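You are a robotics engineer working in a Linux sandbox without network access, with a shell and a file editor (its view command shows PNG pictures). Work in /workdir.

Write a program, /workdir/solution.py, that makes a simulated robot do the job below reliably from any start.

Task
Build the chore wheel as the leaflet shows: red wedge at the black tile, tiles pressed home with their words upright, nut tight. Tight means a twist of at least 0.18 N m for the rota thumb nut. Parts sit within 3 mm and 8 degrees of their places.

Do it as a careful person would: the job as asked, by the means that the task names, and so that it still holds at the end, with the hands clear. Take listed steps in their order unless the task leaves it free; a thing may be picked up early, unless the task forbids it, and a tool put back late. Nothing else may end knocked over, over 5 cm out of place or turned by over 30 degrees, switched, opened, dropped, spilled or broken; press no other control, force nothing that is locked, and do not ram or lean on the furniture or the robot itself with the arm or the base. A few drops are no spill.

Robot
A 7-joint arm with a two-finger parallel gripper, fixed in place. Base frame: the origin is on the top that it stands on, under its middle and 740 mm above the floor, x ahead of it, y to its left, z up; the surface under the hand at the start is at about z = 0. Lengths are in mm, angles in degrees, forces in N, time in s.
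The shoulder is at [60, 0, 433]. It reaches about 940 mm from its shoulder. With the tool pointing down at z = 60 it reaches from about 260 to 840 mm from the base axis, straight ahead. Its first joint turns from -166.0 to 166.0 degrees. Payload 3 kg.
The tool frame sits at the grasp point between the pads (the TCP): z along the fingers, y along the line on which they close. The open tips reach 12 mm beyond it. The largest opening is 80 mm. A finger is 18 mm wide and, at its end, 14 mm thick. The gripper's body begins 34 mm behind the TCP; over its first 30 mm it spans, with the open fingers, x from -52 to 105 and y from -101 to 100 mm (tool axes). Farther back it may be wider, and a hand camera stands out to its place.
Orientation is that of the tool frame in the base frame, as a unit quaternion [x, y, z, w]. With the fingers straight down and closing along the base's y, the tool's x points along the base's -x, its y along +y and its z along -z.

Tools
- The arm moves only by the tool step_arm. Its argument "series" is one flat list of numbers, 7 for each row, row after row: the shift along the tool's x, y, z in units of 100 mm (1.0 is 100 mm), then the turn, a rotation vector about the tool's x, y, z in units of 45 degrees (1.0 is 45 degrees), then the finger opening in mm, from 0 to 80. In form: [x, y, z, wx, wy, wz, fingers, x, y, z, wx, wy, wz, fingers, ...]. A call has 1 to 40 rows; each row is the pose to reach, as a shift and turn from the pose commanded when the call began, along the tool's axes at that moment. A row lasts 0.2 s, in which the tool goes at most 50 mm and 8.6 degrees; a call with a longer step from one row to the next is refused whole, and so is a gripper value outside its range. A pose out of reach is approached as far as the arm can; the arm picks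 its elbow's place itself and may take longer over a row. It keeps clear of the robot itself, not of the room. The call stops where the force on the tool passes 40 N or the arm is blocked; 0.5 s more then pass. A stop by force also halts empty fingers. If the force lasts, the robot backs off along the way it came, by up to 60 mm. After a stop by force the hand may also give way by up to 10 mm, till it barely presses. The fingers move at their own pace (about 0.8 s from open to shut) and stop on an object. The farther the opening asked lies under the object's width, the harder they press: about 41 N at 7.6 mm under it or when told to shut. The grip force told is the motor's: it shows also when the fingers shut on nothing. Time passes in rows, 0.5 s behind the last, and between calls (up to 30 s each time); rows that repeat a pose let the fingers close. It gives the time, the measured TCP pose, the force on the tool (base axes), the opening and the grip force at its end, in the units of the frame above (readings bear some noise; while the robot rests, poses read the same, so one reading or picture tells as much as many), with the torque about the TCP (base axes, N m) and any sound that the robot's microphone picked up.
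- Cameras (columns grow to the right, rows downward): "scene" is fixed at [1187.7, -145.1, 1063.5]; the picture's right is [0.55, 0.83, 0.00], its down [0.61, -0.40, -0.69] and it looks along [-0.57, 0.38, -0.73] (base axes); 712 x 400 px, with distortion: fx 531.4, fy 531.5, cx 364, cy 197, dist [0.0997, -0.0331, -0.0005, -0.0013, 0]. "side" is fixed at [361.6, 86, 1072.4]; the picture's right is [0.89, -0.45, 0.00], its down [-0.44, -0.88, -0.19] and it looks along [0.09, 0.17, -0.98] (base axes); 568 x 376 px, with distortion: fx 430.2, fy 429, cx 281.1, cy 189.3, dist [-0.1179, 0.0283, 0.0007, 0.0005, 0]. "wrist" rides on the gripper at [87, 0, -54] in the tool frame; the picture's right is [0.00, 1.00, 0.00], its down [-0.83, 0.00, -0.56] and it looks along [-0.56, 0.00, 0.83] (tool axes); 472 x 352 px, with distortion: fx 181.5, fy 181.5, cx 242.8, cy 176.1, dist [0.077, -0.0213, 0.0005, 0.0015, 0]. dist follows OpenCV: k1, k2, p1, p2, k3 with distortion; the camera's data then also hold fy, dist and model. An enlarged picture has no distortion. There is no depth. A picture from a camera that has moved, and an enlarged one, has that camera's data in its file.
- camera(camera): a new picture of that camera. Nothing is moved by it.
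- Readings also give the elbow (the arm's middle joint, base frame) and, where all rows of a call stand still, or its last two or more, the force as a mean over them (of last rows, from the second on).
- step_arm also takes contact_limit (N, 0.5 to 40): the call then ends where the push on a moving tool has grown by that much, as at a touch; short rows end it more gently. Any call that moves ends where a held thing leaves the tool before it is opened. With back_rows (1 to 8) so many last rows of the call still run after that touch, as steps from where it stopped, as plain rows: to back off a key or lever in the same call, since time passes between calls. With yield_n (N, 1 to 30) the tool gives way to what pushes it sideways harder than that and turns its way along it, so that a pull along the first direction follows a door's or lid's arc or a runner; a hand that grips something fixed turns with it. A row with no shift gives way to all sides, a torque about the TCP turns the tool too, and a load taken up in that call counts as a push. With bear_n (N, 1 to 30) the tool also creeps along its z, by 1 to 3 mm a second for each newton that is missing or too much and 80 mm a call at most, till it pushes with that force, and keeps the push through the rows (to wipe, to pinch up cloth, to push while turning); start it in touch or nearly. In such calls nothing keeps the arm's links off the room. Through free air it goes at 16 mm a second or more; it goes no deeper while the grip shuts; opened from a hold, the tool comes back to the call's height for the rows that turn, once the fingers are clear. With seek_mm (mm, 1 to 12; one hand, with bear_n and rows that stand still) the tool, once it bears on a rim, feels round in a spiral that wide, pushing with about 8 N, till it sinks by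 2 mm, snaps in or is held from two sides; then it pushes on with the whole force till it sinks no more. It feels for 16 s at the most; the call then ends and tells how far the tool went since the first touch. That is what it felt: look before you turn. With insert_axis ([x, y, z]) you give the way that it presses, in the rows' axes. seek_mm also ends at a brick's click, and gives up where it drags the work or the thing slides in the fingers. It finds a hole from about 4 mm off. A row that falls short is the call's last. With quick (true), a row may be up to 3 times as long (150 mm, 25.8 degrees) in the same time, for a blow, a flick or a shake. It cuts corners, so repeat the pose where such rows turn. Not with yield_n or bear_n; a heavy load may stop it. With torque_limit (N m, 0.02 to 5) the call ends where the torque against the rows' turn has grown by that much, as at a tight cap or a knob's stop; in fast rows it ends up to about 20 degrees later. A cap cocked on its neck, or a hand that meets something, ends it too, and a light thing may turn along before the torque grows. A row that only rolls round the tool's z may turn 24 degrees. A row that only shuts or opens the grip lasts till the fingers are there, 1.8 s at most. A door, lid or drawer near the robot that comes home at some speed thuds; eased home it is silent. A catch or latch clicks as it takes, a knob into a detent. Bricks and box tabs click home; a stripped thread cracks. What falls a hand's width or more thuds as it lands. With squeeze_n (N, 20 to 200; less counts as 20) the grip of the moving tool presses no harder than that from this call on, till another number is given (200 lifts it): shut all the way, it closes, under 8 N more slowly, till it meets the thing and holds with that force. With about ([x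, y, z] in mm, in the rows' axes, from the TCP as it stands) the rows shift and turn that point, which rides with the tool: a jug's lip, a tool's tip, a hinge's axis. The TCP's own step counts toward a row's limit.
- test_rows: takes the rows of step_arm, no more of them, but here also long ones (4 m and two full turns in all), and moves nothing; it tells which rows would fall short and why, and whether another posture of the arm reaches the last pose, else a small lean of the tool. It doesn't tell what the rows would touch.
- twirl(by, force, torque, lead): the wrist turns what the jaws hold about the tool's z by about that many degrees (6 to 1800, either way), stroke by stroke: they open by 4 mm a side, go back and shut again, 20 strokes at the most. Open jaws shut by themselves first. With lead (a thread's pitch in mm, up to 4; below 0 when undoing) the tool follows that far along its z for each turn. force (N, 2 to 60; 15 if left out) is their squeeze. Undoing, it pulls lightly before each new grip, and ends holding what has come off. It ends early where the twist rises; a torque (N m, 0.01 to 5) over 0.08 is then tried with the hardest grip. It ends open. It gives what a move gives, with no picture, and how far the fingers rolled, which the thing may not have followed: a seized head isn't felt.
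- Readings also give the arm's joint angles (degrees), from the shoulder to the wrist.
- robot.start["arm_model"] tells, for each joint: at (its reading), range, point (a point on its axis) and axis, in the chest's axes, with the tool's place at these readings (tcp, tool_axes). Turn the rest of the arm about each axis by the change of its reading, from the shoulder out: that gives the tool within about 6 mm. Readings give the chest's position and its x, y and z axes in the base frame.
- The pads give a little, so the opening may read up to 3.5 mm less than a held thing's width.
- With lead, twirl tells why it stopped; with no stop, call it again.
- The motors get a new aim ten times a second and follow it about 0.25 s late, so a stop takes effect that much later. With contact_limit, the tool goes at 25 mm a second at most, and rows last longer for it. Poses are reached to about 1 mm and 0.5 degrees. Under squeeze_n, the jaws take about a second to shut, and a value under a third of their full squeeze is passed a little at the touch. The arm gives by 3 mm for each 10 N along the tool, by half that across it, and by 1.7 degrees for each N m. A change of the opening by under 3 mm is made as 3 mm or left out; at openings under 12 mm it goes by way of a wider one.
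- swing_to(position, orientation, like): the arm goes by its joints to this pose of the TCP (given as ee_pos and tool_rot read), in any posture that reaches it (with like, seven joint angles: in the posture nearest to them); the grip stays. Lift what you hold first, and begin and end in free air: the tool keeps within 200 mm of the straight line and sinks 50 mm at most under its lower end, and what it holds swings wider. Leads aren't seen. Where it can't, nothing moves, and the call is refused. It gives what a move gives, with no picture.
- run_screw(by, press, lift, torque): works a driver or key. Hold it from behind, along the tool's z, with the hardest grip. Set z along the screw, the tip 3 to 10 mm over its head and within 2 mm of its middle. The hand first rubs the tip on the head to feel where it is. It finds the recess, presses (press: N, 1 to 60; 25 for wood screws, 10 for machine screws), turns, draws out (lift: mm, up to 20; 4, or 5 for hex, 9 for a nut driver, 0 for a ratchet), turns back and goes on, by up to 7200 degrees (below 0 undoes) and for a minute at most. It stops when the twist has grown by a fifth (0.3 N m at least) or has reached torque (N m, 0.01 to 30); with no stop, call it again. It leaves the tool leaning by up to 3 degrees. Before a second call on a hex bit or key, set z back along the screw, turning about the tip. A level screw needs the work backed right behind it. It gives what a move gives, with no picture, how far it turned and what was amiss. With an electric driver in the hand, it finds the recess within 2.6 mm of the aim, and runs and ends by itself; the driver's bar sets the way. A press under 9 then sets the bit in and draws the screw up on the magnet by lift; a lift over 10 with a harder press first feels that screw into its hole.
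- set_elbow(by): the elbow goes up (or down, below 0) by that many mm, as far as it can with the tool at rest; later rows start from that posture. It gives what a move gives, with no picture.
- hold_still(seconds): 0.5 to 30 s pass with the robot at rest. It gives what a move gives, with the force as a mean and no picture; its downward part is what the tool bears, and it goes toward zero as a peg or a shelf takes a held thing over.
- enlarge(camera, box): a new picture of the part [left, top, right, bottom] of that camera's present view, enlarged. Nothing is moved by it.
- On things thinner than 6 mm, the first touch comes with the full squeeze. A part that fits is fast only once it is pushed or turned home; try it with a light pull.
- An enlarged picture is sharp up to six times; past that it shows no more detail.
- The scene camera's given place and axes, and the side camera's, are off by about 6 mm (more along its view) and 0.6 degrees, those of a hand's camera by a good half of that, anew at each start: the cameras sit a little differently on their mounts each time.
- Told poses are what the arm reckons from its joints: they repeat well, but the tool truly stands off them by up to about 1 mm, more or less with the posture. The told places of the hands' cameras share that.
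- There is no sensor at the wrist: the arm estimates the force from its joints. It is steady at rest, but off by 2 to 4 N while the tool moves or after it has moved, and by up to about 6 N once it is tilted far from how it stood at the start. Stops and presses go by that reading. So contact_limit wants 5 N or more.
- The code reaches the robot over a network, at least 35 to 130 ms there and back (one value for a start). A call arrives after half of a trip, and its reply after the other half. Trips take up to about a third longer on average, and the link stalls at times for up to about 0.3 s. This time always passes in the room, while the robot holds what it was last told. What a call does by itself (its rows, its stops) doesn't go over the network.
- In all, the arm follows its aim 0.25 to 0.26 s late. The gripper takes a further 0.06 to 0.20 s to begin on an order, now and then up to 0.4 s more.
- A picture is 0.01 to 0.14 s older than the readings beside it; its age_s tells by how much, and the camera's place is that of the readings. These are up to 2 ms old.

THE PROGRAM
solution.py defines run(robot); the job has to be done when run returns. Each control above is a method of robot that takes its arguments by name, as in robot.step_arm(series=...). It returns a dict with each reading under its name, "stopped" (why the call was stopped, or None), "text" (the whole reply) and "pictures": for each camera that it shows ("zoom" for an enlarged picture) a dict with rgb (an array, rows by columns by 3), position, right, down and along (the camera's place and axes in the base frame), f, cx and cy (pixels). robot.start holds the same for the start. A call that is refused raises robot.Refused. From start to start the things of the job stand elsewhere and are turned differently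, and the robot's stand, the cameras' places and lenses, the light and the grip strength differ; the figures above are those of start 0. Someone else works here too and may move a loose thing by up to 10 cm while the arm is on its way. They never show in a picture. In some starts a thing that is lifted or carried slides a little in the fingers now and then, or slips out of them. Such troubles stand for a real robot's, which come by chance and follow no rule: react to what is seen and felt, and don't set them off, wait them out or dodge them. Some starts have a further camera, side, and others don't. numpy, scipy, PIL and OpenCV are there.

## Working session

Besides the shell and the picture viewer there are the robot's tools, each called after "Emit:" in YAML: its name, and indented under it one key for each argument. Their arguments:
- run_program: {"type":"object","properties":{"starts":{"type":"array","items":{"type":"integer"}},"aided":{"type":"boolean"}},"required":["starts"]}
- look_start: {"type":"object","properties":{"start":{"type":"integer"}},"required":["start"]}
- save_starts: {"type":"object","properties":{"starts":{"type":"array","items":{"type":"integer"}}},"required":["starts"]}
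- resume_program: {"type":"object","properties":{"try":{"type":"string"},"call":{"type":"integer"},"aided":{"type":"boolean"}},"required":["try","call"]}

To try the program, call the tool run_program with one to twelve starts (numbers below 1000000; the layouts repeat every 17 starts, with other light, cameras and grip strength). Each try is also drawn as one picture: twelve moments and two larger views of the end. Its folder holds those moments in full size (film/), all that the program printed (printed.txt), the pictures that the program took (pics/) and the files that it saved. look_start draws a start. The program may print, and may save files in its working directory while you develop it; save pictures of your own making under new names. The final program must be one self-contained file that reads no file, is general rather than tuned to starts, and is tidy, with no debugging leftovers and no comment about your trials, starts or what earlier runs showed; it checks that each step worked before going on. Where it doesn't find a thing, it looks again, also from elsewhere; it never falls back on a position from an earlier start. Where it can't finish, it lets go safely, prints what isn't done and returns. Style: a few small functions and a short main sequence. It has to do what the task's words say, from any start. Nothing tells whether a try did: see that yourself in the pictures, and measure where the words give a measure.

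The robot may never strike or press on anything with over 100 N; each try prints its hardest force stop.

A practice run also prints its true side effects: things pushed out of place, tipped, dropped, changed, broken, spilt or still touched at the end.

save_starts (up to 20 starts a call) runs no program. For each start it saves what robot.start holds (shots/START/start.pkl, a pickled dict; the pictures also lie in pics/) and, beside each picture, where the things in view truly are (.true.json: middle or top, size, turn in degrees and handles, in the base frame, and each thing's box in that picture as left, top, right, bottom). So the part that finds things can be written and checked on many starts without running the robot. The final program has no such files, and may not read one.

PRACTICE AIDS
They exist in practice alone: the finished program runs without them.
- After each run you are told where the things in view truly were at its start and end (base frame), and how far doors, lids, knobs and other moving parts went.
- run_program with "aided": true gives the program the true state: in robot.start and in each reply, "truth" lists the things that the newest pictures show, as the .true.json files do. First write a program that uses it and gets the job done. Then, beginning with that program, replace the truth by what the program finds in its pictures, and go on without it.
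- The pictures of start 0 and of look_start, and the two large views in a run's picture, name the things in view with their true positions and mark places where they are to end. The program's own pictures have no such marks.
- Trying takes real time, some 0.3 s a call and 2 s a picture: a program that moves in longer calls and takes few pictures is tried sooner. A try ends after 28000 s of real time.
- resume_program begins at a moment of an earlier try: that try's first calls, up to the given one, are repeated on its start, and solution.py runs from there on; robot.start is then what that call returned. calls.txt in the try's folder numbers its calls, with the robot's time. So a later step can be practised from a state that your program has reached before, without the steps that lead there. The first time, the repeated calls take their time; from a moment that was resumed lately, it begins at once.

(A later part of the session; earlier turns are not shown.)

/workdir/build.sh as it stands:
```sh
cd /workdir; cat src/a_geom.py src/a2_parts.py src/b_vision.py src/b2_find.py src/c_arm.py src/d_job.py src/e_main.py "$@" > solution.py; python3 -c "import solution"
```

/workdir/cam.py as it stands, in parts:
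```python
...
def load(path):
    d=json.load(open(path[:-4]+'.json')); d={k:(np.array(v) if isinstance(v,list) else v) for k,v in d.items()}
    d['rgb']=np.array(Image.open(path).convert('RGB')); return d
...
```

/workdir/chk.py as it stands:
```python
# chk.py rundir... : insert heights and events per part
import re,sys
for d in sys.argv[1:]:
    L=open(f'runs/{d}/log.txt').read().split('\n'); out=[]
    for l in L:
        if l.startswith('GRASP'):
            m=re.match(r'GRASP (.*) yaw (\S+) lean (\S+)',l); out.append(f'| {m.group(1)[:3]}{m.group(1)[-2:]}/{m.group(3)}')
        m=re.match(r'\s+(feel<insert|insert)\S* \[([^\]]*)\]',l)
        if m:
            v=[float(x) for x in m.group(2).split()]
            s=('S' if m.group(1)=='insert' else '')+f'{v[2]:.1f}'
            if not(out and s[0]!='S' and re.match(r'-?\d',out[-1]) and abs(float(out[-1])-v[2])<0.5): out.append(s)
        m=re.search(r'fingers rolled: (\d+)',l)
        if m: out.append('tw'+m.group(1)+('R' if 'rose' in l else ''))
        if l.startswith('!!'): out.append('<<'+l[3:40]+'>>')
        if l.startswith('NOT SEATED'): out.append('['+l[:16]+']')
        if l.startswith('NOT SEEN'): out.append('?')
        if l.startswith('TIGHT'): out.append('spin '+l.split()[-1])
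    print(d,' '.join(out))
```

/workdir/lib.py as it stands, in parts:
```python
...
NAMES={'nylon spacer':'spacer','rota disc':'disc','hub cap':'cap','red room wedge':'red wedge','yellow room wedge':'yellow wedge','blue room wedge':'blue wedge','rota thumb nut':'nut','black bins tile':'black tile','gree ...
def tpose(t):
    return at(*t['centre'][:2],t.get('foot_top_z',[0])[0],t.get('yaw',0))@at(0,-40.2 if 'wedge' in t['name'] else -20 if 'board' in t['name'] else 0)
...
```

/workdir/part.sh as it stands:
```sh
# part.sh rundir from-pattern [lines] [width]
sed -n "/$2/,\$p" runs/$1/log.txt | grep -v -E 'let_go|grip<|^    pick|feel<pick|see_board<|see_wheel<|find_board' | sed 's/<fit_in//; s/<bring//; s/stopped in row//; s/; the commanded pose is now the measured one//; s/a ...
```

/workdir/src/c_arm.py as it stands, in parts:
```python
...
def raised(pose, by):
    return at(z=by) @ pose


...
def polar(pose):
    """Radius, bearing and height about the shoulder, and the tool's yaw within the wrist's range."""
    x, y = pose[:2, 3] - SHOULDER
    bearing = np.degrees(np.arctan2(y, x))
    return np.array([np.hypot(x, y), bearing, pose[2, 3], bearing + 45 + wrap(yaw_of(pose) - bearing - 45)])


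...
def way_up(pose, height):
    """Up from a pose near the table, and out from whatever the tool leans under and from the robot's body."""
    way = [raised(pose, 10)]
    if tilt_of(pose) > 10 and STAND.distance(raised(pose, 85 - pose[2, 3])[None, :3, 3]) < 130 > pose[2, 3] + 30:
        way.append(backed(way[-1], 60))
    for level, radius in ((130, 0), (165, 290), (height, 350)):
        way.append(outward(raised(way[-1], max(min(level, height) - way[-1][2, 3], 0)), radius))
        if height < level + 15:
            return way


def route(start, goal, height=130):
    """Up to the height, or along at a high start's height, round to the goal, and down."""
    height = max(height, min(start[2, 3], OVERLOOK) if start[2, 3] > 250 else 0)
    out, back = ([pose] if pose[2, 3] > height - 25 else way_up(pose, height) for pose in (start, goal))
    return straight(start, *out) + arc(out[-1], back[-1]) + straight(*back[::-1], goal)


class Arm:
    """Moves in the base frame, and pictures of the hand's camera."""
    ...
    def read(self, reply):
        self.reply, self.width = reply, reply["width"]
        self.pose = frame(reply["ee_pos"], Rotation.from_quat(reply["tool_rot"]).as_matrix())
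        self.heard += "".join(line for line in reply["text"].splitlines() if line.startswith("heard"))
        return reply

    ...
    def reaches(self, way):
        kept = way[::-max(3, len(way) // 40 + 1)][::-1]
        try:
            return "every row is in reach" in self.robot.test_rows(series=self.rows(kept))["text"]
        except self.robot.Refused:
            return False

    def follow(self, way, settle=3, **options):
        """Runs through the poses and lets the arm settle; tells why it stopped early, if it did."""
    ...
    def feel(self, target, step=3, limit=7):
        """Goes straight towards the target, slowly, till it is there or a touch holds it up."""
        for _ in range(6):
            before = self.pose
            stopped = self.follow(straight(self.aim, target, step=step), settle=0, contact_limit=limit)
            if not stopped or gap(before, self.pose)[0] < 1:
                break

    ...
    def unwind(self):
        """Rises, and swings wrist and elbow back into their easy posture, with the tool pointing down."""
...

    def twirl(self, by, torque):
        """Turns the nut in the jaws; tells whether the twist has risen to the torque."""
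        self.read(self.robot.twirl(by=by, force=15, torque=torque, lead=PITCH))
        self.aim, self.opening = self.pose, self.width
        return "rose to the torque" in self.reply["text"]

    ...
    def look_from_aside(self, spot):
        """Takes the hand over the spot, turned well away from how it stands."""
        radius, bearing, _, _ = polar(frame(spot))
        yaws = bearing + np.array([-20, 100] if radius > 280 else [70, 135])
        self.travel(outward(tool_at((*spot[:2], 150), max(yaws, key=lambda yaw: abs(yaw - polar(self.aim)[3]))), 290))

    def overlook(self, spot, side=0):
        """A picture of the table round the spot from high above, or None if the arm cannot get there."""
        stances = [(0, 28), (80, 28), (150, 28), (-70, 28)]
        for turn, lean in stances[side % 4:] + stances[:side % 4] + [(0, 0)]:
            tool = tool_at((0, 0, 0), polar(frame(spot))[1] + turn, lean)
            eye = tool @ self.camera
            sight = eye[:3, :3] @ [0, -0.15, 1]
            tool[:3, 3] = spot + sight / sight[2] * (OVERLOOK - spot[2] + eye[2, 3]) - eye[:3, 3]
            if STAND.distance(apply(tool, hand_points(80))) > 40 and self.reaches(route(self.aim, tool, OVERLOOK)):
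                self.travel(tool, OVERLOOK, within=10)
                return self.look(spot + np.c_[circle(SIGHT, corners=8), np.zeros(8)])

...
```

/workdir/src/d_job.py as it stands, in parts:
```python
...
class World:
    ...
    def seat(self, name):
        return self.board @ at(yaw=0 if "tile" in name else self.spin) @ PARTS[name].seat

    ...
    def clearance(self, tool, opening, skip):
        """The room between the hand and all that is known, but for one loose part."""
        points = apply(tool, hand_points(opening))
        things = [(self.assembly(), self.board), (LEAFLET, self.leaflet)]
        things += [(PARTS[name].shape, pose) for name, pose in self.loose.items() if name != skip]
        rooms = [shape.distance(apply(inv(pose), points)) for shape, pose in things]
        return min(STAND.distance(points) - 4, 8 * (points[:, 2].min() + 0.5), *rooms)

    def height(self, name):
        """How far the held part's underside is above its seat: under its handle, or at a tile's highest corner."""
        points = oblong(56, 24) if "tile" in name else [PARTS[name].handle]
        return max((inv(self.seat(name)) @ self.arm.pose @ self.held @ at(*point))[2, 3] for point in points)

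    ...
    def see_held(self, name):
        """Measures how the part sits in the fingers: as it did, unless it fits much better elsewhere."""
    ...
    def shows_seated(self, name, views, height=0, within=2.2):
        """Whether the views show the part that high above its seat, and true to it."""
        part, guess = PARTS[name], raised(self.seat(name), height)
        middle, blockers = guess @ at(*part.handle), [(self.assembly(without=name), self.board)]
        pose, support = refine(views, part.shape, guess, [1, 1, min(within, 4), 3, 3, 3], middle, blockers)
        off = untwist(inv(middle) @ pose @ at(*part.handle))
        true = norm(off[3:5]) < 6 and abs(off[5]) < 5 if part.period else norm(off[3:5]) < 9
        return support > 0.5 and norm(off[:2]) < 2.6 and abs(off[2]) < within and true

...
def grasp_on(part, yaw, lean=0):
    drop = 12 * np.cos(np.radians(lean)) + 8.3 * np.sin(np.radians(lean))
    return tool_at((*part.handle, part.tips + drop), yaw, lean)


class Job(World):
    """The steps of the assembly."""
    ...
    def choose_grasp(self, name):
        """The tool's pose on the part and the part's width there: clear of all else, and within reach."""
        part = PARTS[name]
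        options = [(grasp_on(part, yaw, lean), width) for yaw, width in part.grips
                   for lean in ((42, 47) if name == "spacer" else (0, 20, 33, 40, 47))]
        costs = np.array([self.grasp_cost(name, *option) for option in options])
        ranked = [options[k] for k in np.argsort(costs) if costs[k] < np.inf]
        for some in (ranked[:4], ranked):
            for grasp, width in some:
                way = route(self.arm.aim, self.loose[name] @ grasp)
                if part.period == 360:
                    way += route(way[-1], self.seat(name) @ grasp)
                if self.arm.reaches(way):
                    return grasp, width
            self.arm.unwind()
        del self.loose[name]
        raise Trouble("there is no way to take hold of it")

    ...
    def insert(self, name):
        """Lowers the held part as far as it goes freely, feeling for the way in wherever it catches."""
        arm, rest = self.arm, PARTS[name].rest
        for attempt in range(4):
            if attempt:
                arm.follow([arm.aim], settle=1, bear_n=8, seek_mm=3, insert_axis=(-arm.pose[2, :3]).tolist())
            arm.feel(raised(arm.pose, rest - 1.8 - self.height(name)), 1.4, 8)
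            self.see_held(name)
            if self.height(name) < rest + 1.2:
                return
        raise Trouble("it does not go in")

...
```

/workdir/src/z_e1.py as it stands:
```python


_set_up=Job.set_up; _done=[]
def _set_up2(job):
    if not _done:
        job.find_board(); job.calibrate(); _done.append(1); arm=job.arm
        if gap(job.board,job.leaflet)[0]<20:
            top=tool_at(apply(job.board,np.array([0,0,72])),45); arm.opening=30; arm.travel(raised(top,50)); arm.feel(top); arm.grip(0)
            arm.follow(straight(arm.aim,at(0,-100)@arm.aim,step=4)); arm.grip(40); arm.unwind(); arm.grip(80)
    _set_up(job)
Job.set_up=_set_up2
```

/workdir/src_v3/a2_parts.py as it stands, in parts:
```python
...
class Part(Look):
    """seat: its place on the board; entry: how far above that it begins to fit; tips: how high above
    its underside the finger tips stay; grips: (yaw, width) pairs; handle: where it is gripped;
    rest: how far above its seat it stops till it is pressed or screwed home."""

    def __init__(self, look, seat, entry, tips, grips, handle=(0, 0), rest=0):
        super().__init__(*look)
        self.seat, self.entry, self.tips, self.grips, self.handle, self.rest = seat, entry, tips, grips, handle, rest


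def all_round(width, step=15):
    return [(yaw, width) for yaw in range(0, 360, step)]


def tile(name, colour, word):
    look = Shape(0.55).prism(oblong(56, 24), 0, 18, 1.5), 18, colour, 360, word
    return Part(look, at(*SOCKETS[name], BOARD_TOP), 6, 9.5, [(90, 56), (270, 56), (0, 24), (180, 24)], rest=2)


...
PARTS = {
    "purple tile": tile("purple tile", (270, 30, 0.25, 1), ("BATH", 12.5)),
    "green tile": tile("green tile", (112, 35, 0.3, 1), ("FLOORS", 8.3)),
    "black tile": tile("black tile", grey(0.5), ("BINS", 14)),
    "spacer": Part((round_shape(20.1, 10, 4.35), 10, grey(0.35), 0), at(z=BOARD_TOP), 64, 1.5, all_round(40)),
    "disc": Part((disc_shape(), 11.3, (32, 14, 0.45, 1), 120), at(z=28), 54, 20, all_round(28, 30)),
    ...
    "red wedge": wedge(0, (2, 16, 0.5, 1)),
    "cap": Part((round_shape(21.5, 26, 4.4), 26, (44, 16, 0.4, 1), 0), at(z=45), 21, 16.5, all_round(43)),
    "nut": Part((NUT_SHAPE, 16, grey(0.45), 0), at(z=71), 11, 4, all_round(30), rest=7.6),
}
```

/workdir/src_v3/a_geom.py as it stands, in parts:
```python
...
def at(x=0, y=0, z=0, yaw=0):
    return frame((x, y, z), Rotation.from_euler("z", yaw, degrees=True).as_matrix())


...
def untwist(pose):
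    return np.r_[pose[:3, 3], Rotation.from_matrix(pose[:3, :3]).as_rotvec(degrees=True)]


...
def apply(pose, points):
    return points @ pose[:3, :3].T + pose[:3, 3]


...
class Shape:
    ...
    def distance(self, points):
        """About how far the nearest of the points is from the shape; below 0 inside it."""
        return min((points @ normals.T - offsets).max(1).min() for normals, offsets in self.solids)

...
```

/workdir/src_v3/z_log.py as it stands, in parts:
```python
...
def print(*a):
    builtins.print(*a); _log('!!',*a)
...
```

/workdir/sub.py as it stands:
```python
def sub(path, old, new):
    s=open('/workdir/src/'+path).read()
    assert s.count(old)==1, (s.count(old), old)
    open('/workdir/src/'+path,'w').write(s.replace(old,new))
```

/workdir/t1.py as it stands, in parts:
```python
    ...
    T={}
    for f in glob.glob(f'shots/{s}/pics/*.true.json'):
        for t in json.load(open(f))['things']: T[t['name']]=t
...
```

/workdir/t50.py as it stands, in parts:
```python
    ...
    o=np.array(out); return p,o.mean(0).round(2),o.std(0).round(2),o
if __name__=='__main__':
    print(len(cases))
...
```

```bash
cd /workdir && python3 - <<'EOF'
from sub import sub
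sub('d_job.py','''        ranked = [options[k] for k in np.argsort(costs) if costs[k] < np.inf]
        for some in (ranked[:4], ranked):
            for grasp, width in some:
                way = route(self.arm.aim, self.loose[name] @ grasp)
                if part.period == 360:
                    way += route(way[-1], self.seat(name) @ grasp)
                if self.arm.reaches(way):
                    return grasp, width
            self.arm.unwind()
        del self.loose[name]''','''        self.arm.untwist()
        for grasp, width in (options[k] for k in np.argsort(costs) if costs[k] < np.inf):
            way = route(self.arm.aim, self.loose[name] @ grasp)
            if part.period == 360:
                way += route(way[-1], self.seat(name) @ grasp)
            if self.arm.reaches(way):
                return grasp, width
        del self.loose[name]'''.replace('untwist','ease_shoulder'))
sub('c_arm.py','''    def twirl(self, by, torque):''','''    def ease_shoulder(self):
        if abs(self.reply["joint angles"][2]) > 75:
            self.unwind()

    def twirl(self, by, torque):''')
sub('c_arm.py','''        stances = [(0, 28), (80, 28), (150, 28), (-70, 28)]
''','''        stances = [(0, 28), (80, 28), (150, 28), (-70, 28)]
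        self.ease_shoulder()
''')
sub('c_arm.py','''((130, 0), (165, 290), (height, 350))''','''((130, 0), (165, 320), (height, 350))''')
sub('c_arm.py','''abs(yaw - polar(self.aim)[3]))), 290))''','''abs(yaw - polar(self.aim)[3]))), 320))''')
sub('d_job.py','''        true = norm(off[3:5]) < 6 and abs(off[5]) < 5 if part.period else norm(off[3:5]) < 9
''','''        true = norm(off[3:5]) < 4.5 and abs(off[5]) < 5 and support > 0.58 if part.period else norm(off[3:5]) < 9
''')
sub('d_job.py','''        """Lowers the held part as far as it goes freely, feeling for the way in wherever it catches."""
        arm, rest = self.arm, PARTS[name].rest
        for attempt in range(4):
            if attempt:
                arm.follow([arm.aim], settle=1, bear_n=8, seek_mm=3, insert_axis=(-arm.pose[2, :3]).tolist())
            arm.feel(raised(arm.pose, rest - 1.8 - self.height(name)), 1.4, 8)
            self.see_held(name)
            if self.height(name) < rest + 1.2:
                return''','''        """Lowers the held part into its seat, feeling for the way in wherever it catches.

        The cap is never pushed, since the loose wedges lie right under it."""
        arm, rest = self.arm, PARTS[name].rest
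        for attempt in range(4):
            if attempt and name != "cap":
                arm.follow([arm.aim], settle=1, bear_n=8, seek_mm=3, insert_axis=(-arm.pose[2, :3]).tolist())
            arm.feel(raised(arm.pose, rest - 1 - self.height(name)), 1.4, 8)
            self.see_held(name)
            if self.height(name) < rest + 2:
                return''')
sub('a2_parts.py','''(180, 24)], rest=2)''','''(180, 24)], rest=1.2)''')
sub('a2_parts.py','''all_round(30), rest=7.6)''','''all_round(30), rest=6.8)''')
sub('a2_parts.py','''21, 16.5, all_round(43)),''','''21, 16.5, all_round(43), rest=3.6),''')
sub('a2_parts.py','''rest: how far above its seat it stops till it is pressed or screwed home."""''','''rest: from how far above its seat it is pressed, let sink or screwed home."""''')
EOF
sh build.sh src/z_log.py src/z_e1.py && python3 -c "import solution"
```

```text
(no output)
```

Emit:
run_program:
  starts: [26,30,40]
  aided: true

```text
start 26: the program ran to its end; ended at 374 s after 227 calls; force stops 0; side effects: none; picture: runs/040_start26/film.png
truly, at the start (base frame, mm): rota board middle [279.0, 314.0, 41.0], turned 2.0 degrees; nylon spacer middle [73.0, 238.0, 9.0], turned 180.0 degrees; rota disc middle [5.0, 365.0, 23.0], turned 0.0 degrees; hub cap middle [-63.0, 238.0, 17.0], turned -180.0 degrees; red room wedge middle [532.0, 236.0, 17.0], turned -4.0 degrees; yellow room wedge middle [544.0, 398.0, 17.0], turned -4.0 degrees; blue room wedge middle [538.0, 317.0, 17.0], turned -4.0 degrees; rota thumb nut middle [5.0, 238.0, 12.0], turned -180.0 degrees; black bins tile middle [641.0, 222.0, 13.0], turned 86.0 degrees; green floors tile middle [654.0, 394.0, 13.0], turned 86.0 degrees; purple bath tile middle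 [648.0, 308.0, 13.0], turned 86.0 degrees; chore wheel leaflet middle [284.0, 612.0, 133.0], turned -2.0 degrees; grey disc tray middle [5.0, 320.0, 6.0], turned 0.0 degrees; hulled strawberry middle [450.0, 790.0, 187.0], turned 180.0 degrees; green t-shirt middle [-79.0, 588.0, 46.0], its own corners (two of the hem, then the upper outer ends) [[-36.0, 687.0, 2.0], [-55.0, 655.0, 2.0], [-119.0, 685.0, 31.0], [-105.0, 685.0, 4.0]], the middle of its top edge [-100.0, 530.0, 79.0], 12% lying open
truly, at the end (base frame, mm): rota board middle [280.0, 215.0, 41.0], turned 0.0 degrees; nylon spacer middle [46.0, 251.0, 9.0], turned -179.0 degrees; rota disc middle [5.0, 365.0, 23.0], turned 0.0 degrees; hub cap middle [-63.0, 238.0, 17.0], turned -180.0 degrees; red room wedge middle [532.0, 236.0, 17.0], turned -4.0 degrees; yellow room wedge middle [544.0, 398.0, 17.0], turned -4.0 degrees; blue room wedge middle [538.0, 317.0, 17.0], turned -4.0 degrees; rota thumb nut middle [5.0, 238.0, 12.0], turned -180.0 degrees; black bins tile middle [280.0, 292.0, 27.0], turned 1.0 degrees; green floors tile middle [374.0, 125.0, 27.0], turned 0.0 degrees; purple bath tile middle [186.0, 125.0, 27.0], turned 0.0 degrees; grey disc tray middle [5.0, 320.0, 6.0], turned 0.0 degrees; green t-shirt middle [-79.0, 588.0, 46.0], its own corners (two of the hem, then the upper outer ends) [[-36.0, 687.0, 2.0], [-55.0, 655.0, 2.0], [-119.0, 685.0, 31.0], [-105.0, 685.0, 4.0]], the middle of its top edge [-100.0, 530.0, 79.0], 12% lying open; chore wheel leaflet middle [284.0, 612.0, 133.0], turned -2.0 degrees
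spacer - the fingers met something
spacer - there is no way to take hold of it
spacer - there is no way to take hold of it
spacer - there is no way to take hold of it
spacer - there is no way to take hold of it
spacer - there is no way to take hold of it
spacer - there is no way to take hold of it
Not done (gave up): spacer, disc, blue wedge, yellow wedge, red wedge, cap, nut

start 30: the program ran to its end; ended at 1169 s after 634 calls; force stops 0; side effects: none; picture: runs/040_start30/film.png
truly, at the start (base frame, mm): rota board middle [293.0, 293.0, 41.0], turned 8.0 degrees; nylon spacer middle [74.0, 242.0, 9.0], turned -177.0 degrees; rota disc middle [-2.0, 365.0, 23.0], turned 3.0 degrees; hub cap middle [-62.0, 234.0, 17.0], turned -177.0 degrees; red room wedge middle [535.0, 239.0, 17.0], turned 0.0 degrees; yellow room wedge middle [535.0, 401.0, 17.0], turned 0.0 degrees; blue room wedge middle [535.0, 320.0, 17.0], turned 0.0 degrees; rota thumb nut middle [6.0, 238.0, 12.0], turned -177.0 degrees; black bins tile middle [645.0, 234.0, 13.0], turned 90.0 degrees; green floors tile middle [645.0, 406.0, 13.0], turned 90.0 degrees; purple bath tile middle [645.0, 320.0, 13.0], turned 90.0 degrees; grey piece tray middle [575.0, 320.0, 6.0], turned 0.0 degrees; blue network plug middle [618.0, 496.0, 7.0], turned -157.0 degrees; red network plug middle [746.0, 381.0, 7.0], turned -32.0 degrees; blue network plug middle [658.0, 496.0, 7.0], turned 29.0 degrees; yellow network plug middle [682.0, 496.0, 7.0], turned -96.0 degrees
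truly, at the end (base frame, mm): rota board middle [295.0, 195.0, 41.0], turned 6.0 degrees; nylon spacer middle [297.0, 176.0, 23.0], turned 100.0 degrees; rota disc middle [297.0, 175.0, 47.0], turned 6.0 degrees; hub cap middle [298.0, 175.0, 63.0], turned 160.0 degrees; red room wedge middle [293.0, 215.0, 46.0], turned 6.0 degrees; yellow room wedge middle [333.0, 159.0, 46.0], turned -114.0 degrees; blue room wedge middle [265.0, 152.0, 46.0], turned 126.0 degrees; rota thumb nut middle [6.0, 238.0, 12.0], turned -177.0 degrees; black bins tile middle [287.0, 272.0, 27.0], turned 6.0 degrees; green floors tile middle [397.0, 115.0, 27.0], turned 6.0 degrees; purple bath tile middle [210.0, 97.0, 27.0], turned 5.0 degrees; grey piece tray middle [575.0, 320.0, 6.0], turned 0.0 degrees; red network plug middle [746.0, 381.0, 7.0], turned -32.0 degrees
cap - it does not sit in its place
cap - it was not found
cap - it was not found
cap - it was not found
cap - it was not found
cap - it was not found
cap - it was not found
Not done (gave up): cap, nut

start 40: the program ran to its end; ended at 1090 s after 602 calls; force stops 0; side effects: none; picture: runs/040_start40/film.png
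truly, at the start (base frame, mm): rota board middle [298.0, 303.0, 41.0], turned -3.0 degrees; nylon spacer middle [73.0, 238.0, 9.0], turned 180.0 degrees; rota disc middle [5.0, 365.0, 23.0], turned 0.0 degrees; hub cap middle [-63.0, 238.0, 17.0], turned -180.0 degrees; red room wedge middle [535.0, 239.0, 17.0], turned 0.0 degrees; yellow room wedge middle [535.0, 401.0, 17.0], turned 0.0 degrees; blue room wedge middle [535.0, 320.0, 17.0], turned 0.0 degrees; rota thumb nut middle [5.0, 238.0, 12.0], turned -180.0 degrees; black bins tile middle [645.0, 234.0, 13.0], turned 90.0 degrees; green floors tile middle [645.0, 406.0, 13.0], turned 90.0 degrees; purple bath tile middle [645.0, 320.0, 13.0], turned 90.0 degrees; chore wheel leaflet middle [304.0, 575.0, 133.0], turned 0.0 degrees; grey piece tray middle [575.0, 320.0, 6.0], turned 0.0 degrees; blue network plug middle [618.0, 497.0, 7.0], turned -157.0 degrees; blue network plug middle [658.0, 497.0, 7.0], turned 29.0 degrees; yellow network plug middle [682.0, 497.0, 7.0], turned -96.0 degrees
truly, at the end (base frame, mm): rota board middle [299.0, 203.0, 41.0], turned -1.0 degrees; nylon spacer middle [298.0, 182.0, 23.0], turned 103.0 degrees; rota disc middle [298.0, 182.0, 47.0], turned -1.0 degrees; hub cap middle [298.0, 182.0, 61.0], turned 145.0 degrees; red room wedge middle [299.0, 222.0, 46.0], turned -1.0 degrees; yellow room wedge middle [333.0, 162.0, 46.0], turned -121.0 degrees; blue room wedge middle [263.0, 163.0, 46.0], turned 119.0 degrees; rota thumb nut middle [5.0, 238.0, 12.0], turned 180.0 degrees; black bins tile middle [300.0, 280.0, 27.0], turned -1.0 degrees; green floors tile middle [391.0, 111.0, 27.0], turned -1.0 degrees; purple bath tile middle [203.0, 114.0, 27.0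], turned -1.0 degrees; grey piece tray middle [575.0, 320.0, 6.0], turned 0.0 degrees
cap - it does not sit in its place
cap - it was not found
cap - it was not found
cap - it was not found
cap - it was not found
cap - it was not found
cap - it was not found
Not done (gave up): cap, nut
```

```bash
cd /workdir && python3 chk.py 040_start26 040_start30 040_start40 | cut -c1-500; sh part.sh 040_start30 "GRASP cap yaw .* lean 0" 28 220;  sh part.sh 040_start40 "GRASP cap yaw .* lean 0" 28 220
```

```text
040_start26 | purle/33 3.6 2.9 S-0.8 -0.8 | grele/0 5.3 S0.9 0.9 | blale/0 5.3 S0.3 0.3 | spaer/47 <<spacer - the fingers met something>> <<spacer - there is no way to take hold>> <<spacer - there is no way to take hold>> <<spacer - there is no way to take hold>> <<spacer - there is no way to take hold>> <<spacer - there is no way to take hold>> <<spacer - there is no way to take hold>> <<Not done (gave up): spacer, disc, blu>>
040_start30 | purle/20 4.6 S1.4 1.2 | grele/0 1.3 | blale/0 1.5 | spaer/47 11.8 0.2 | dissc/0 38.9 S-0.4 -0.5 | bluge/0 0.7 | yelge/0 0.1 | redge/0 0.1 | capap/40 | capap/0 4.3 [NOT SEATED cap s] <<cap - it does not sit in its place>> [NOT SEATED cap s] <<cap - it was not found>> [NOT SEATED cap s] <<cap - it was not found>> [NOT SEATED cap s] <<cap - it was not found>> [NOT SEATED cap s] <<cap - it was not found>> [NOT SEATED cap s] <<cap - it was not found>> [NOT SEATED cap s] <<cap - it was n
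040_start40 | purle/20 5.0 1.4 | grele/0 1.8 | blale/0 1.8 | spaer/47 49.3 S-0.4 -0.4 | dissc/0 39.5 S0.1 0.0 | bluge/0 0.7 | yelge/0 0.4 | redge/0 -0.2 | capap/47 | capap/0 2.9 [NOT SEATED cap s] <<cap - it does not sit in its place>> [NOT SEATED cap s] <<cap - it was not found>> [NOT SEATED cap s] <<cap - it was not found>> [NOT SEATED cap s] <<cap - it was not found>> [NOT SEATED cap s] <<cap - it was not found>> [NOT SEATED cap s] <<cap - it was not found>> [NOT SEATED cap s] <<cap - it was 
GRASP cap yaw 120 lean 0 43 [410.22  36.13  46.76  36.1 ] t 543.6
  [123] recognise<pick [-1.57  0.52 -1.13  0.04  0.02  0.88] 0.86
SEEN cap (([391.69, 243.57,  17.13]), (-83.0), (0.1), (1.0))
  [124] pick [ 0.12 -0.5   1.06  0.09  0.05 -0.21] 0.85
  [127] see_held [ 0.16 -0.13  0.07  0.13 -0.37  0.06] 0.91
  [128] see_held [ 0.19 -0.13  0.05  0.15 -0.39  0.9 ] 0.91
    go [  0.44   0.35  25.23   0.18   0.06 -29.82] F [-0.7, 2.6, 0.8] w 42.2 j [-21, -59, -10, -12] t 564.4 
    go [  0.13  -0.62  24.23   0.18   0.06 -29.82] F [-0.7, 3.4, 0.8] w 42.2 j [-22, -59, -10, -12] t 565.8 
    feel<insert [  0.17  -0.02   4.33   0.18   0.06 -29.73] F [-2.8, 4.0, 4.1] w 42.2 j [-27, -59, -16, -10] t 569.6 
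  [131] see_held<insert [ 0.2   0.03 -0.13 -0.14 -0.25  0.03] 0.92
  [132] see_held<insert [ 0.27  0.02 -0.19 -0.16 -0.3   0.62] 0.92
  [135] shows_seated<sits<is_home [ 0.6  -0.35  4.3   0.51 -0.26  0.78] 0.87
  [138] shows_seated<sits<is_home [ 0.34 -0.66  5.53  0.24 -0.35 -0.29] 0.85
NOT SEATED cap spin 0.4 t 581.2
!! cap - it does not sit in its place
    back_out<recover [317.3 190.8 149.7] F [-0.4, 1.3, -0.9] w 79.9 j [9, -14, 4, 30] t 583.2 
    unwind<recover [317.2 190.5 165.1] F [-0.3, 1.3, 2.1] w 79.9 j [1, -2, 7, 2] t 586.3 
OVERLOOK [298.01 176.3    0.  ] True t 590.8
BOARD [298.12 176.08   0.36] 5.965446762804126 spin 0.6445841436102114
  [151] shows_seated<sits<is_home [ 0.31 -0.88  4.66  0.26  0.72  0.42] 0.82
  [154] shows_seated<sits<is_home [ 0.38 -0.81  5.02  0.11  0.05  0.32] 0.83
NOT SEATED cap spin 0.4 t 609.3
  [157] shows_seated<wedges_sit [-0.17  0.26  1.48 -0.82  0.63  0.04] 0.82
  [158] shows_seated<wedges_sit [0.09 0.4  1.11 0.97 1.54 0.95] 0.69
  [159] shows_seated<wedges_sit [ 0.15 -0.15  0.72  0.3  -1.71  0.01] 0.7
WEDGES True ['cap', 'nut']
OVERLOOK [297.69 176.4    0.  ] True t 616.5
OVERLOOK [297.69 176.4    0.  ] True t 621.9
GRASP cap yaw 120 lean 0 43 [412.93  35.04  46.39  29.16] t 480.8
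  [120] recognise<pick [-1.74 -0.05 -0.73  0.02  0.04  2.47] 0.84
SEEN cap (([398.04, 238.83,  17.16]), (-88.4), (0.1), (1.0))
  [121] pick [ 0.11 -0.11  0.53  0.04  0.06 -0.33] 0.82
  [124] see_held [-0.06  0.48  0.09  0.15 -0.13 -0.09] 0.88
  [125] see_held [-0.09  0.5   0.12  0.22 -0.16 -0.82] 0.88
    go [  0.88  -0.47  24.77   0.28  -0.17 -29.79] F [-0.7, 0.4, -0.1] w 42.3 j [18, 72, -7, -111] t 502.3 
    go [  0.78  -0.47  24.77   0.28  -0.17 -29.79] F [-0.7, 0.3, -0.2] w 42.3 j [18, 72, -7, -111] t 503.7 
    go [ -0.11  -1.08  24.37   0.28  -0.17 -29.79] F [0.2, -0.3, -0.6] w 42.3 j [19, 72, -8, -112] t 505.1 
    feel<insert [  0.21  -0.57   2.87   0.28  -0.17 -29.79] F [3.1, 1.1, 1.3] w 42.3 j [31, 68, -17, -113] t 508.9 
  [128] see_held<insert [ 0.2   0.01 -0.15  0.1  -0.21  0.1 ] 0.87
  [129] see_held<insert [ 0.27  0.01 -0.19  0.11 -0.32  1.21] 0.87
  [132] shows_seated<sits<is_home [ 0.3  -0.66  3.08  0.9  -0.81  0.78] 0.78
  [135] shows_seated<sits<is_home [ 0.03 -0.69  3.36  0.55 -0.82  1.66] 0.78
NOT SEATED cap spin -0.3 t 519.5
!! cap - it does not sit in its place
    back_out<recover [313.5 195.1 150.1] F [-1.0, -1.0, -0.9] w 80.1 j [-34, 49, 9, -15] t 521.5 
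    unwind<recover [313.4 195.5 165.2] F [-0.2, -1.2, 0.3] w 80.1 j [0, -1, 7, 1] t 525.9 
OVERLOOK [297.87 183.2    0.  ] True t 530.4
BOARD [298.13 182.93   0.04] -0.8742317587101671 spin 0.004159412047930244
  [148] shows_seated<sits<is_home [-0.16 -0.72  3.12  0.57  0.25  0.96] 0.77
  [151] shows_seated<sits<is_home [-0.41 -0.93  3.61  0.32 -0.34 -0.03] 0.77
NOT SEATED cap spin -0.3 t 549.0
  [154] shows_seated<wedges_sit [-0.15  0.38  1.31 -0.89  0.42 -0.07] 0.82
  [155] shows_seated<wedges_sit [0.   0.86 0.16 0.49 0.29 0.69] 0.73
  [156] shows_seated<wedges_sit [-0.07  0.01  0.63  0.73 -1.31 -0.25] 0.72
WEDGES True ['cap', 'nut']
OVERLOOK [297.32 183.37   0.  ] True t 556.3
```

```bash
cd /workdir && sh part.sh 040_start26 "GRASP spacer" 26 170; ls runs/040_start26/pics | tail -4; grep -h -A12 -E "^!! .*(met something|missed it|not where)" runs/034_*/log.txt runs/038_*/log.txt | grep -E "^!!" | sort | uniq -c; cat lib.py | head -40
```

```text
GRASP spacer yaw 75 lean 47 40 [239.11  87.01  19.28  75.  ] t 245.8
  [55] recognise<pick [-0.23 -0.26  0.85 -0.01  0.   -0.21] 0.97
SEEN spacer (([ 72.26, 238.53,   4.37]), (-0.2), (0.0), (1.0))
!! spacer - the fingers met something
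    back_out<recover [ 74.4 247.8  28.8] F [0.2, -0.6, 1.3] w 51.0 j [3, 5, 45, 2] t 258.7 
    unwind<recover [ 88.3 318.6 165.1] F [-0.3, 0.8, -0.6] w 51.0 j [5, -3, 8, 2] t 263.4 
OVERLOOK [280.31 195.72  -0.  ] True t 269.4
BOARD [279.84 194.96  -0.12] 0.39157248960226954 spin 0
OVERLOOK [ 72.26 238.53   0.  ] True t 275.7
  [57] recognise<survey<find [ 0.21  1.06  1.02 -0.    0.01 -0.48] 0.96
SEEN spacer (([ 45.47, 251.59,   4.02]), (-0.5), (0.0), (1.0))
  [58] recognise<survey<find [-1.66 -1.45  0.27 -0.01  0.   -0.74] 0.7
SEEN nut (([  4.6 , 238.57,   3.27]), (-0.7), (0.0), (1.0))
!! spacer - there is no way to take hold of it
    back_out<recover [ 77.4 300.6 299.6] F [1.1, 0.4, -0.5] w 79.9 j [6, 1, 69, -1] t 277.7 
    unwind<recover [ 78.1 319.7 220.2] F [-0.7, 0.4, -0.3] w 79.9 j [26, 15, 21, -10] t 281.3 
OVERLOOK [279.84 194.96  -0.  ] True t 287.1
BOARD [279.79 195.    -0.12] 0.39534800424866934 spin 0
OVERLOOK [ 45.47 251.59   0.  ] True t 293.5
  [60] recognise<survey<find [ 0.42 -0.55  1.18  0.01  0.01  0.22] 0.88
SEEN disc (([  3.89, 365.04,   4.18]), (0.2), (0.0), (1.0))
  [61] recognise<survey<find [-0.26  1.31  1.05 -0.    0.    0.19] 0.95
SEEN spacer (([ 45.21, 251.4 ,   4.05]), (0.2), (0.0), (1.0))
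  [62] recognise<survey<find [-0.89  0.98  0.67 -0.02  0.04  0.11] 0.9
SEEN cap (([-63.44, 237.56,   3.67]), (0.1), (0.0), (1.0))
  [63] recognise<survey<find [-0.57 -2.73  0.04 -0.01 -0.    1.21] 0.7
259_zoom.json
259_zoom.png
260_zoom.json
260_zoom.png
      1 !! Not done (gave up): nut
      1 !! cap - the fingers missed it
      1 !! green tile - the fingers met something
      6 !! nut - it is not where it was
import numpy as np, pickle, glob, time, cv2
from PIL import Image
np.set_printoptions(precision=2,suppress=True,linewidth=200)
for f in ['a_geom','a2_parts','b_vision']+[g[4:-3] for g in sorted(glob.glob('src/b2_*.py'))]+['c_arm']: exec(compile(open(f'/workdir/src/{f}.py').read(),f,'exec'))
def mk(s):
    o=Shape(); o.solids,o.edges=s
    if o.edges.shape[1]<14: o.edges=np.c_[o.edges,0*o.edges[:,0]]
    return o
def loadfit(run,n):
    d=pickle.load(open(glob.glob(f'/workdir/runs/{run:03d}_*' if isinstance(run,int) else f'/workdir/runs/*{run}')[-1]+f'/fit{n:03d}.pkl','rb'))
    vs=[]
    for pic,pose,w,tool,truth in d['views']:
        if pic['rgb'].ndim<3: pic['rgb']=cv2.imdecode(pic['rgb'],1)
        v=View(pic,[(hand_shape(w+2.5),tool),(STAND,np.eye(4))] if tool is not None else []); v.pose=pose; v.tool=tool; v.truth=truth; vs.append(v)
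    d['views']=vs; d['shape']=mk(d['shape']); d['blockers']=[(mk(s),p) for s,p in d['blockers']]
    return d
def draw(v,shape,pose,blockers=(),size=(708,528),gain=1):
    im=cv2.resize(v.rgb,size,interpolation=cv2.INTER_CUBIC); k=np.array(size)/v.rgb.shape[1::-1]
    if gain!=1: im=(255*(im/255.)**(1/gain)).astype(np.uint8)
    pts,ac=v.outline(shape,pose,blockers)
    if len(pts):
        px=v.pixels(pts,pose); m,o=v.edges_across(px,ac,6); q=(m*np.exp(-.5*(o/1.5)**2)).max(1)
        for u,qq in zip(px,q): cv2.circle(im,tuple(np.round((u+.5)*k-.5).astype(int).tolist()),1,(0,255,0) if qq>.4 else (255,0,255),-1)
    return im
def sheet(ims,out='/tmp/m.jpg',cols=2):
    ims=list(ims)
    while len(ims)%cols: ims.append(0*ims[0])
    Image.fromarray(np.vstack([np.hstack(ims[i:i+cols]) for i in range(0,len(ims),cols)])).save(out,quality=88)

from scipy.optimize import minimize
def score_dims(make,x,items):
    sh=make(*x); tot=[]; poses=[]
    for v,p,sp,bl in items:
        q,s=refine([v],sh,p,sp,None,bl,shares=(.3,0,0)); tot.append(s); poses.append(q)
    return np.array(tot),poses
NAMES={'nylon spacer':'spacer','rota disc':'disc','hub cap':'cap','red room wedge':'red wedge','yellow room wedge':'yellow wedge','blue room wedge':'blue wedge','rota thumb nut':'nut','black bins tile':'black tile','green floors tile':'green tile','purple bath tile':'purple tile','rota board':'board'}
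def tpose(t):
    return at(*t['centre'][:2],t.get('foot_top_z',[0])[0],t.get('yaw',0))@at(0,-40.2 if 'wedge' in t['name'] else -20 if 'board' in t['name'] else 0)
def surveys():
    out={}
```

View /workdir/runs/040_start26/film.png

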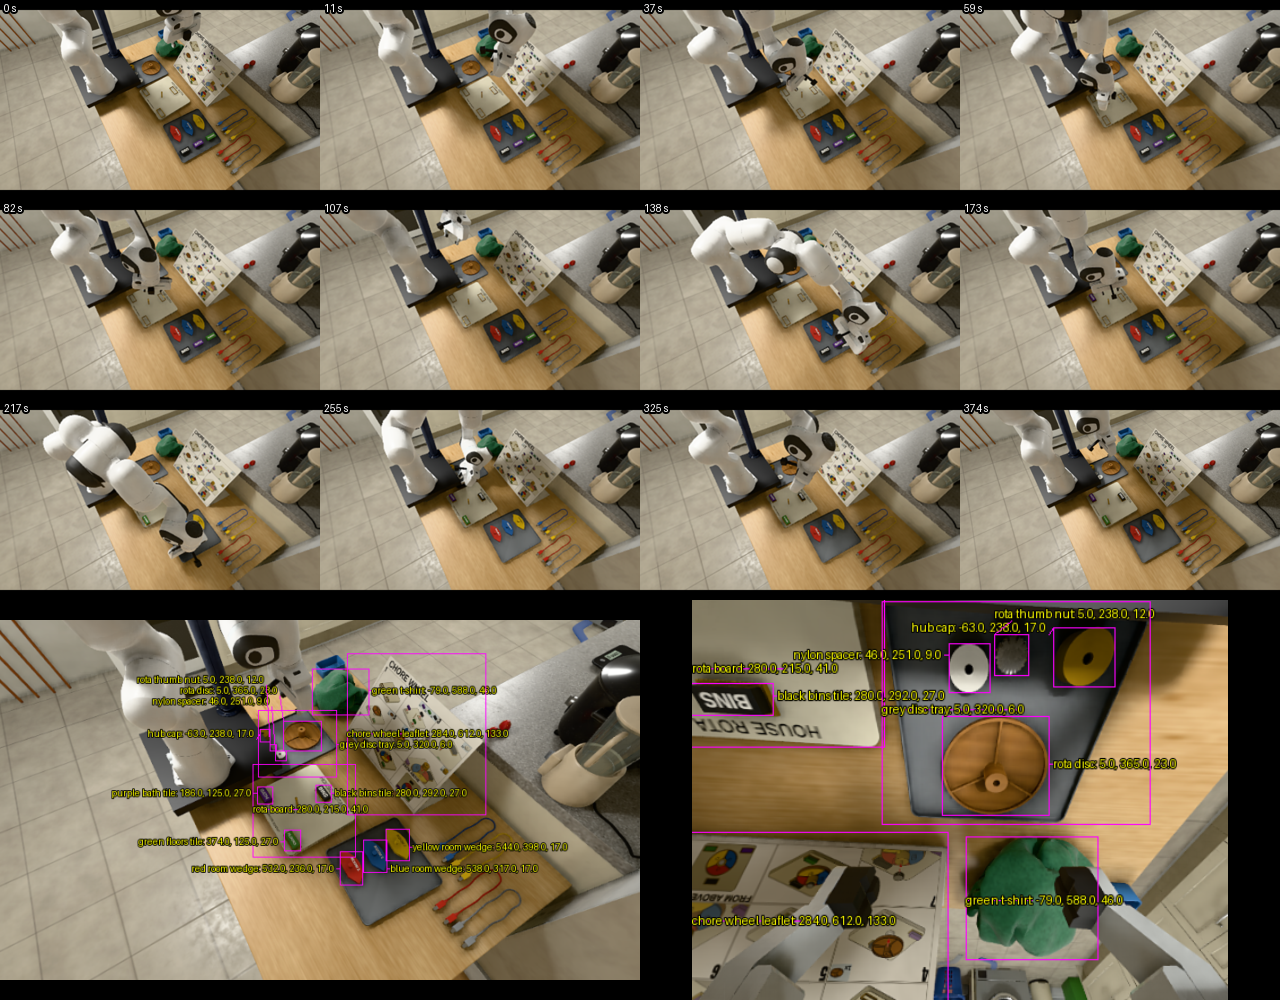

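```bash
cd /workdir && cat > moved.py <<'EOF'
from lib import *
import json,sys
exec(open('src/d_job.py').read())
class FA:
    camera=np.array([[0,-0.8253,-0.5648,87],[1,0,0,0],[0,-0.5648,0.8253,-54],[0,0,0,1.]])
    hidden_share=Arm.hidden_share
def layout(s):
    T={}
    for f in glob.glob(f'shots/{s}/pics/*.true.json'):
        for t in json.load(open(f))['things']: T[t['name']]=t
    return T
def make(s,name):
    T=layout(s); job=Job(FA()); P={NAMES[k]:tpose(t) for k,t in T.items() if k in NAMES}
    job.board=job.leaflet=P['board']; k=list(PARTS).index(name); job.built=list(PARTS)[:k]
    job.loose={n:P[n] for n in list(PARTS)[k:] if n in P}
    return job,T
def foot(n,pose):
    return apply(pose,PARTS[n].shape.edges[:,:3])
def samples(job,T,name,rng,count):
    p0=job.loose[name]; trays=[t for k,t in T.items() if k in('grey piece tray','grey disc tray')]
    tray=min(trays,key=lambda t:norm(np.array(t['centre'][:2])-p0[:2,3])); tp=at(*tray['centre'][:2],0,tray['yaw'])
    out=[]
    for _ in range(400):
        d=rng.choice([30,30,45,60,80]); a=rng.uniform(0,6.283); p=at(d*np.cos(a),d*np.sin(a))@p0
        f=foot(name,p)
        if (abs(apply(inv(tp),f)[:,:2])>np.array(tray['size'][:2])/2-6).any(): continue
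        if any(PARTS[n].shape.distance(apply(inv(q),f))<5 for n,q in job.loose.items() if n!=name): continue
        out.append(p)
        if len(out)==count: break
    return out
def options(name):
    part=PARTS[name]
    return [(grasp_on(part, yaw, lean), width) for yaw, width in part.grips for lean in ((42, 47) if name == "spacer" else (0, 20, 33, 40, 47))]
def one(a):
    s,name=a; job,T=make(s,name); rng=np.random.default_rng(s)
    if name not in job.loose: return s,name,[],[]
    try: S=samples(job,T,name,rng,12)
    except ValueError: return s,name,[],[]
    res=[]
    for p in S:
        job.loose[name]=p
        res.append(any(job.clearance(p@g,w+10,name)>0 for g,w in options(name)))
    return s,name,res,[p[:2,3].round().tolist() for p,r in zip(S,res) if not r]
if __name__=='__main__':
    from multiprocessing import Pool
    import collections
    tot=collections.defaultdict(list)
    for s,name,res,bad in Pool(4).imap(one,[(s,n) for s in (0,2,3,6,9,11,12,13,15,16) for n in PARTS]):
        tot[name]+=res
        if bad: print(s,name,bad)
    print({k:f'{len(v)-sum(v)}/{len(v)}' for k,v in tot.items()})
    print({k:(t['centre'],t['size']) for k,t in layout(9).items() if 'tray' in k})
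EOF
nproc; time OMP_NUM_THREADS=1 python3 moved.py
```

```text
2
6 spacer [[44.0, 247.0]]
15 cap [[169.0, -14.0]]
{'purple tile': '0/60', 'green tile': '0/60', 'black tile': '0/60', 'spacer': '1/24', 'disc': '0/24', 'blue wedge': '0/60', 'yellow wedge': '0/60', 'red wedge': '0/60', 'cap': '1/24', 'nut': '0/24'}
{'grey piece tray': ([578.0, 313.0, 6.0], [240.0, 260.0, 12.0])}
real	0m13.545s
user	0m24.398s
sys	0m1.586s
```

```bash
cd /workdir && python3 - <<'EOF'
from moved import *
for s in range(17):
    T=layout(s); print(s,{k[:9]:(t['centre'][:2],t['size'][:2],t['yaw']) for k,t in T.items() if k in('grey disc tray','rota disc','nylon spacer','hub cap')}.values())
EOF
```

```text
0 dict_values([([173.0, 238.0], [40.0, 40.0], 180.0), ([105.0, 365.0], [140.0, 140.0], 0.0), ([37.0, 238.0], [43.0, 43.0], 180.0)])
1 dict_values([([76.0, 242.0], [40.0, 40.0], -179.0), ([6.0, 368.0], [140.0, 140.0], 1.0), ([-59.0, 239.0], [43.0, 43.0], -179.0), ([7.0, 323.0], [240.0, 260.0], 1.0)])
2 dict_values([([174.0, 244.0], [40.0, 40.0], -177.0), ([100.0, 368.0], [140.0, 140.0], 3.0), ([38.0, 238.0], [43.0, 43.0], -177.0)])
3 dict_values([([123.0, 238.0], [40.0, 40.0], 180.0), ([55.0, 365.0], [140.0, 140.0], 0.0), ([-13.0, 238.0], [43.0, 43.0], 180.0)])
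4 dict_values([([183.0, 237.0], [40.0, 40.0], -177.0), ([108.0, 361.0], [140.0, 140.0], 3.0), ([47.0, 230.0], [43.0, 43.0], -177.0), ([110.0, 316.0], [240.0, 260.0], 3.0)])
5 dict_values([([173.0, 238.0], [40.0, 40.0], 180.0), ([105.0, 365.0], [140.0, 140.0], 0.0), ([37.0, 238.0], [43.0, 43.0], -180.0), ([105.0, 320.0], [240.0, 260.0], 0.0)])
6 dict_values([([73.0, 238.0], [40.0, 40.0], 180.0), ([5.0, 365.0], [140.0, 140.0], 0.0), ([-63.0, 238.0], [43.0, 43.0], 180.0), ([5.0, 320.0], [240.0, 260.0], 0.0)])
7 dict_values([([188.0, 241.0], [40.0, 40.0], -180.0), ([120.0, 368.0], [140.0, 140.0], 0.0), ([52.0, 240.0], [43.0, 43.0], -180.0), ([120.0, 323.0], [240.0, 260.0], 0.0)])
8 dict_values([([123.0, 238.0], [40.0, 40.0], 180.0), ([55.0, 365.0], [140.0, 140.0], 0.0), ([-13.0, 238.0], [43.0, 43.0], 180.0), ([55.0, 320.0], [240.0, 260.0], 0.0)])
9 dict_values([([73.0, 238.0], [40.0, 40.0], 180.0), ([5.0, 365.0], [140.0, 140.0], 0.0), ([-63.0, 238.0], [43.0, 43.0], 180.0)])
10 dict_values([([173.0, 238.0], [40.0, 40.0], 180.0), ([105.0, 365.0], [140.0, 140.0], 0.0), ([37.0, 238.0], [43.0, 43.0], -180.0)])
11 dict_values([([173.0, 238.0], [40.0, 40.0], 180.0), ([105.0, 365.0], [140.0, 140.0], 0.0), ([37.0, 238.0], [43.0, 43.0], -180.0)])
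12 dict_values([([188.0, -23.0], [40.0, 40.0], 90.0), ([315.0, 45.0], [140.0, 140.0], -90.0), ([188.0, 113.0], [43.0, 43.0], 90.0)])
13 dict_values([([74.0, 242.0], [40.0, 40.0], -177.0), ([-2.0, 365.0], [140.0, 140.0], 3.0), ([-62.0, 234.0], [43.0, 43.0], -177.0)])
14 dict_values([([173.0, 238.0], [40.0, 40.0], 180.0), ([105.0, 365.0], [140.0, 140.0], 0.0), ([37.0, 238.0], [43.0, 43.0], 180.0), ([105.0, 320.0], [240.0, 260.0], 0.0)])
15 dict_values([([188.0, -173.0], [40.0, 40.0], 90.0), ([315.0, -105.0], [140.0, 140.0], -90.0), ([188.0, -37.0], [43.0, 43.0], 90.0), ([270.0, -105.0], [240.0, 260.0], -90.0)])
16 dict_values([([235.0, -30.0], [40.0, 40.0], 87.0), ([366.0, 31.0], [140.0, 140.0], -93.0), ([243.0, 106.0], [43.0, 43.0], 87.0)])
```

```bash
cd /workdir && python3 - <<'EOF'
s=open('moved.py').read()
s=s.replace("    return T\ndef make","    d=T['rota disc']; T['grey disc tray']=dict(name='grey disc tray',centre=apply(at(*d['centre'][:2],0,d['yaw']),np.array([0,-45,6.])),size=[240,260,12],yaw=d['yaw'])\n    return T\ndef make")
s=s.replace("for s in (0,2,3,6,9,11,12,13,15,16) for n in PARTS","for s in (0,2,3,4,6,12,13,15,16) for n in ('spacer','disc','cap','nut')").replace("rng,12)","rng,30)").replace("Pool(4)","Pool(2)")
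open('moved.py','w').write(s)
EOF
time OMP_NUM_THREADS=1 python3 moved.py | cut -c1-250
```

```text
3 spacer [[97.0, 223.0], [100.0, 218.0], [95.0, 226.0]]
4 cap [[72.0, 213.0], [73.0, 215.0], [25.0, 209.0], [72.0, 213.0], [71.0, 212.0], [71.0, 212.0]]
4 nut [[80.0, 206.0], [102.0, 207.0]]
6 spacer [[44.0, 247.0], [44.0, 230.0], [44.0, 247.0], [49.0, 256.0], [49.0, 220.0], [46.0, 251.0]]
12 spacer [[170.0, 1.0], [206.0, 1.0], [180.0, 6.0], [199.0, 5.0]]
12 nut [[174.0, 19.0], [170.0, 21.0], [164.0, 27.0], [174.0, -13.0]]
13 spacer [[45.0, 249.0], [48.0, 257.0], [49.0, 226.0], [47.0, 229.0]]
15 cap [[169.0, -14.0]]
{'spacer': '17/270', 'disc': '0/270', 'cap': '7/270', 'nut': '6/270'}
{'grey piece tray': ([578.0, 313.0, 6.0], [240.0, 260.0, 12.0]), 'grey disc tray': (array([  5., 320.,   6.]), [240, 260, 12])}
real	2m7.897s
user	3m57.093s
sys	0m14.594s
```

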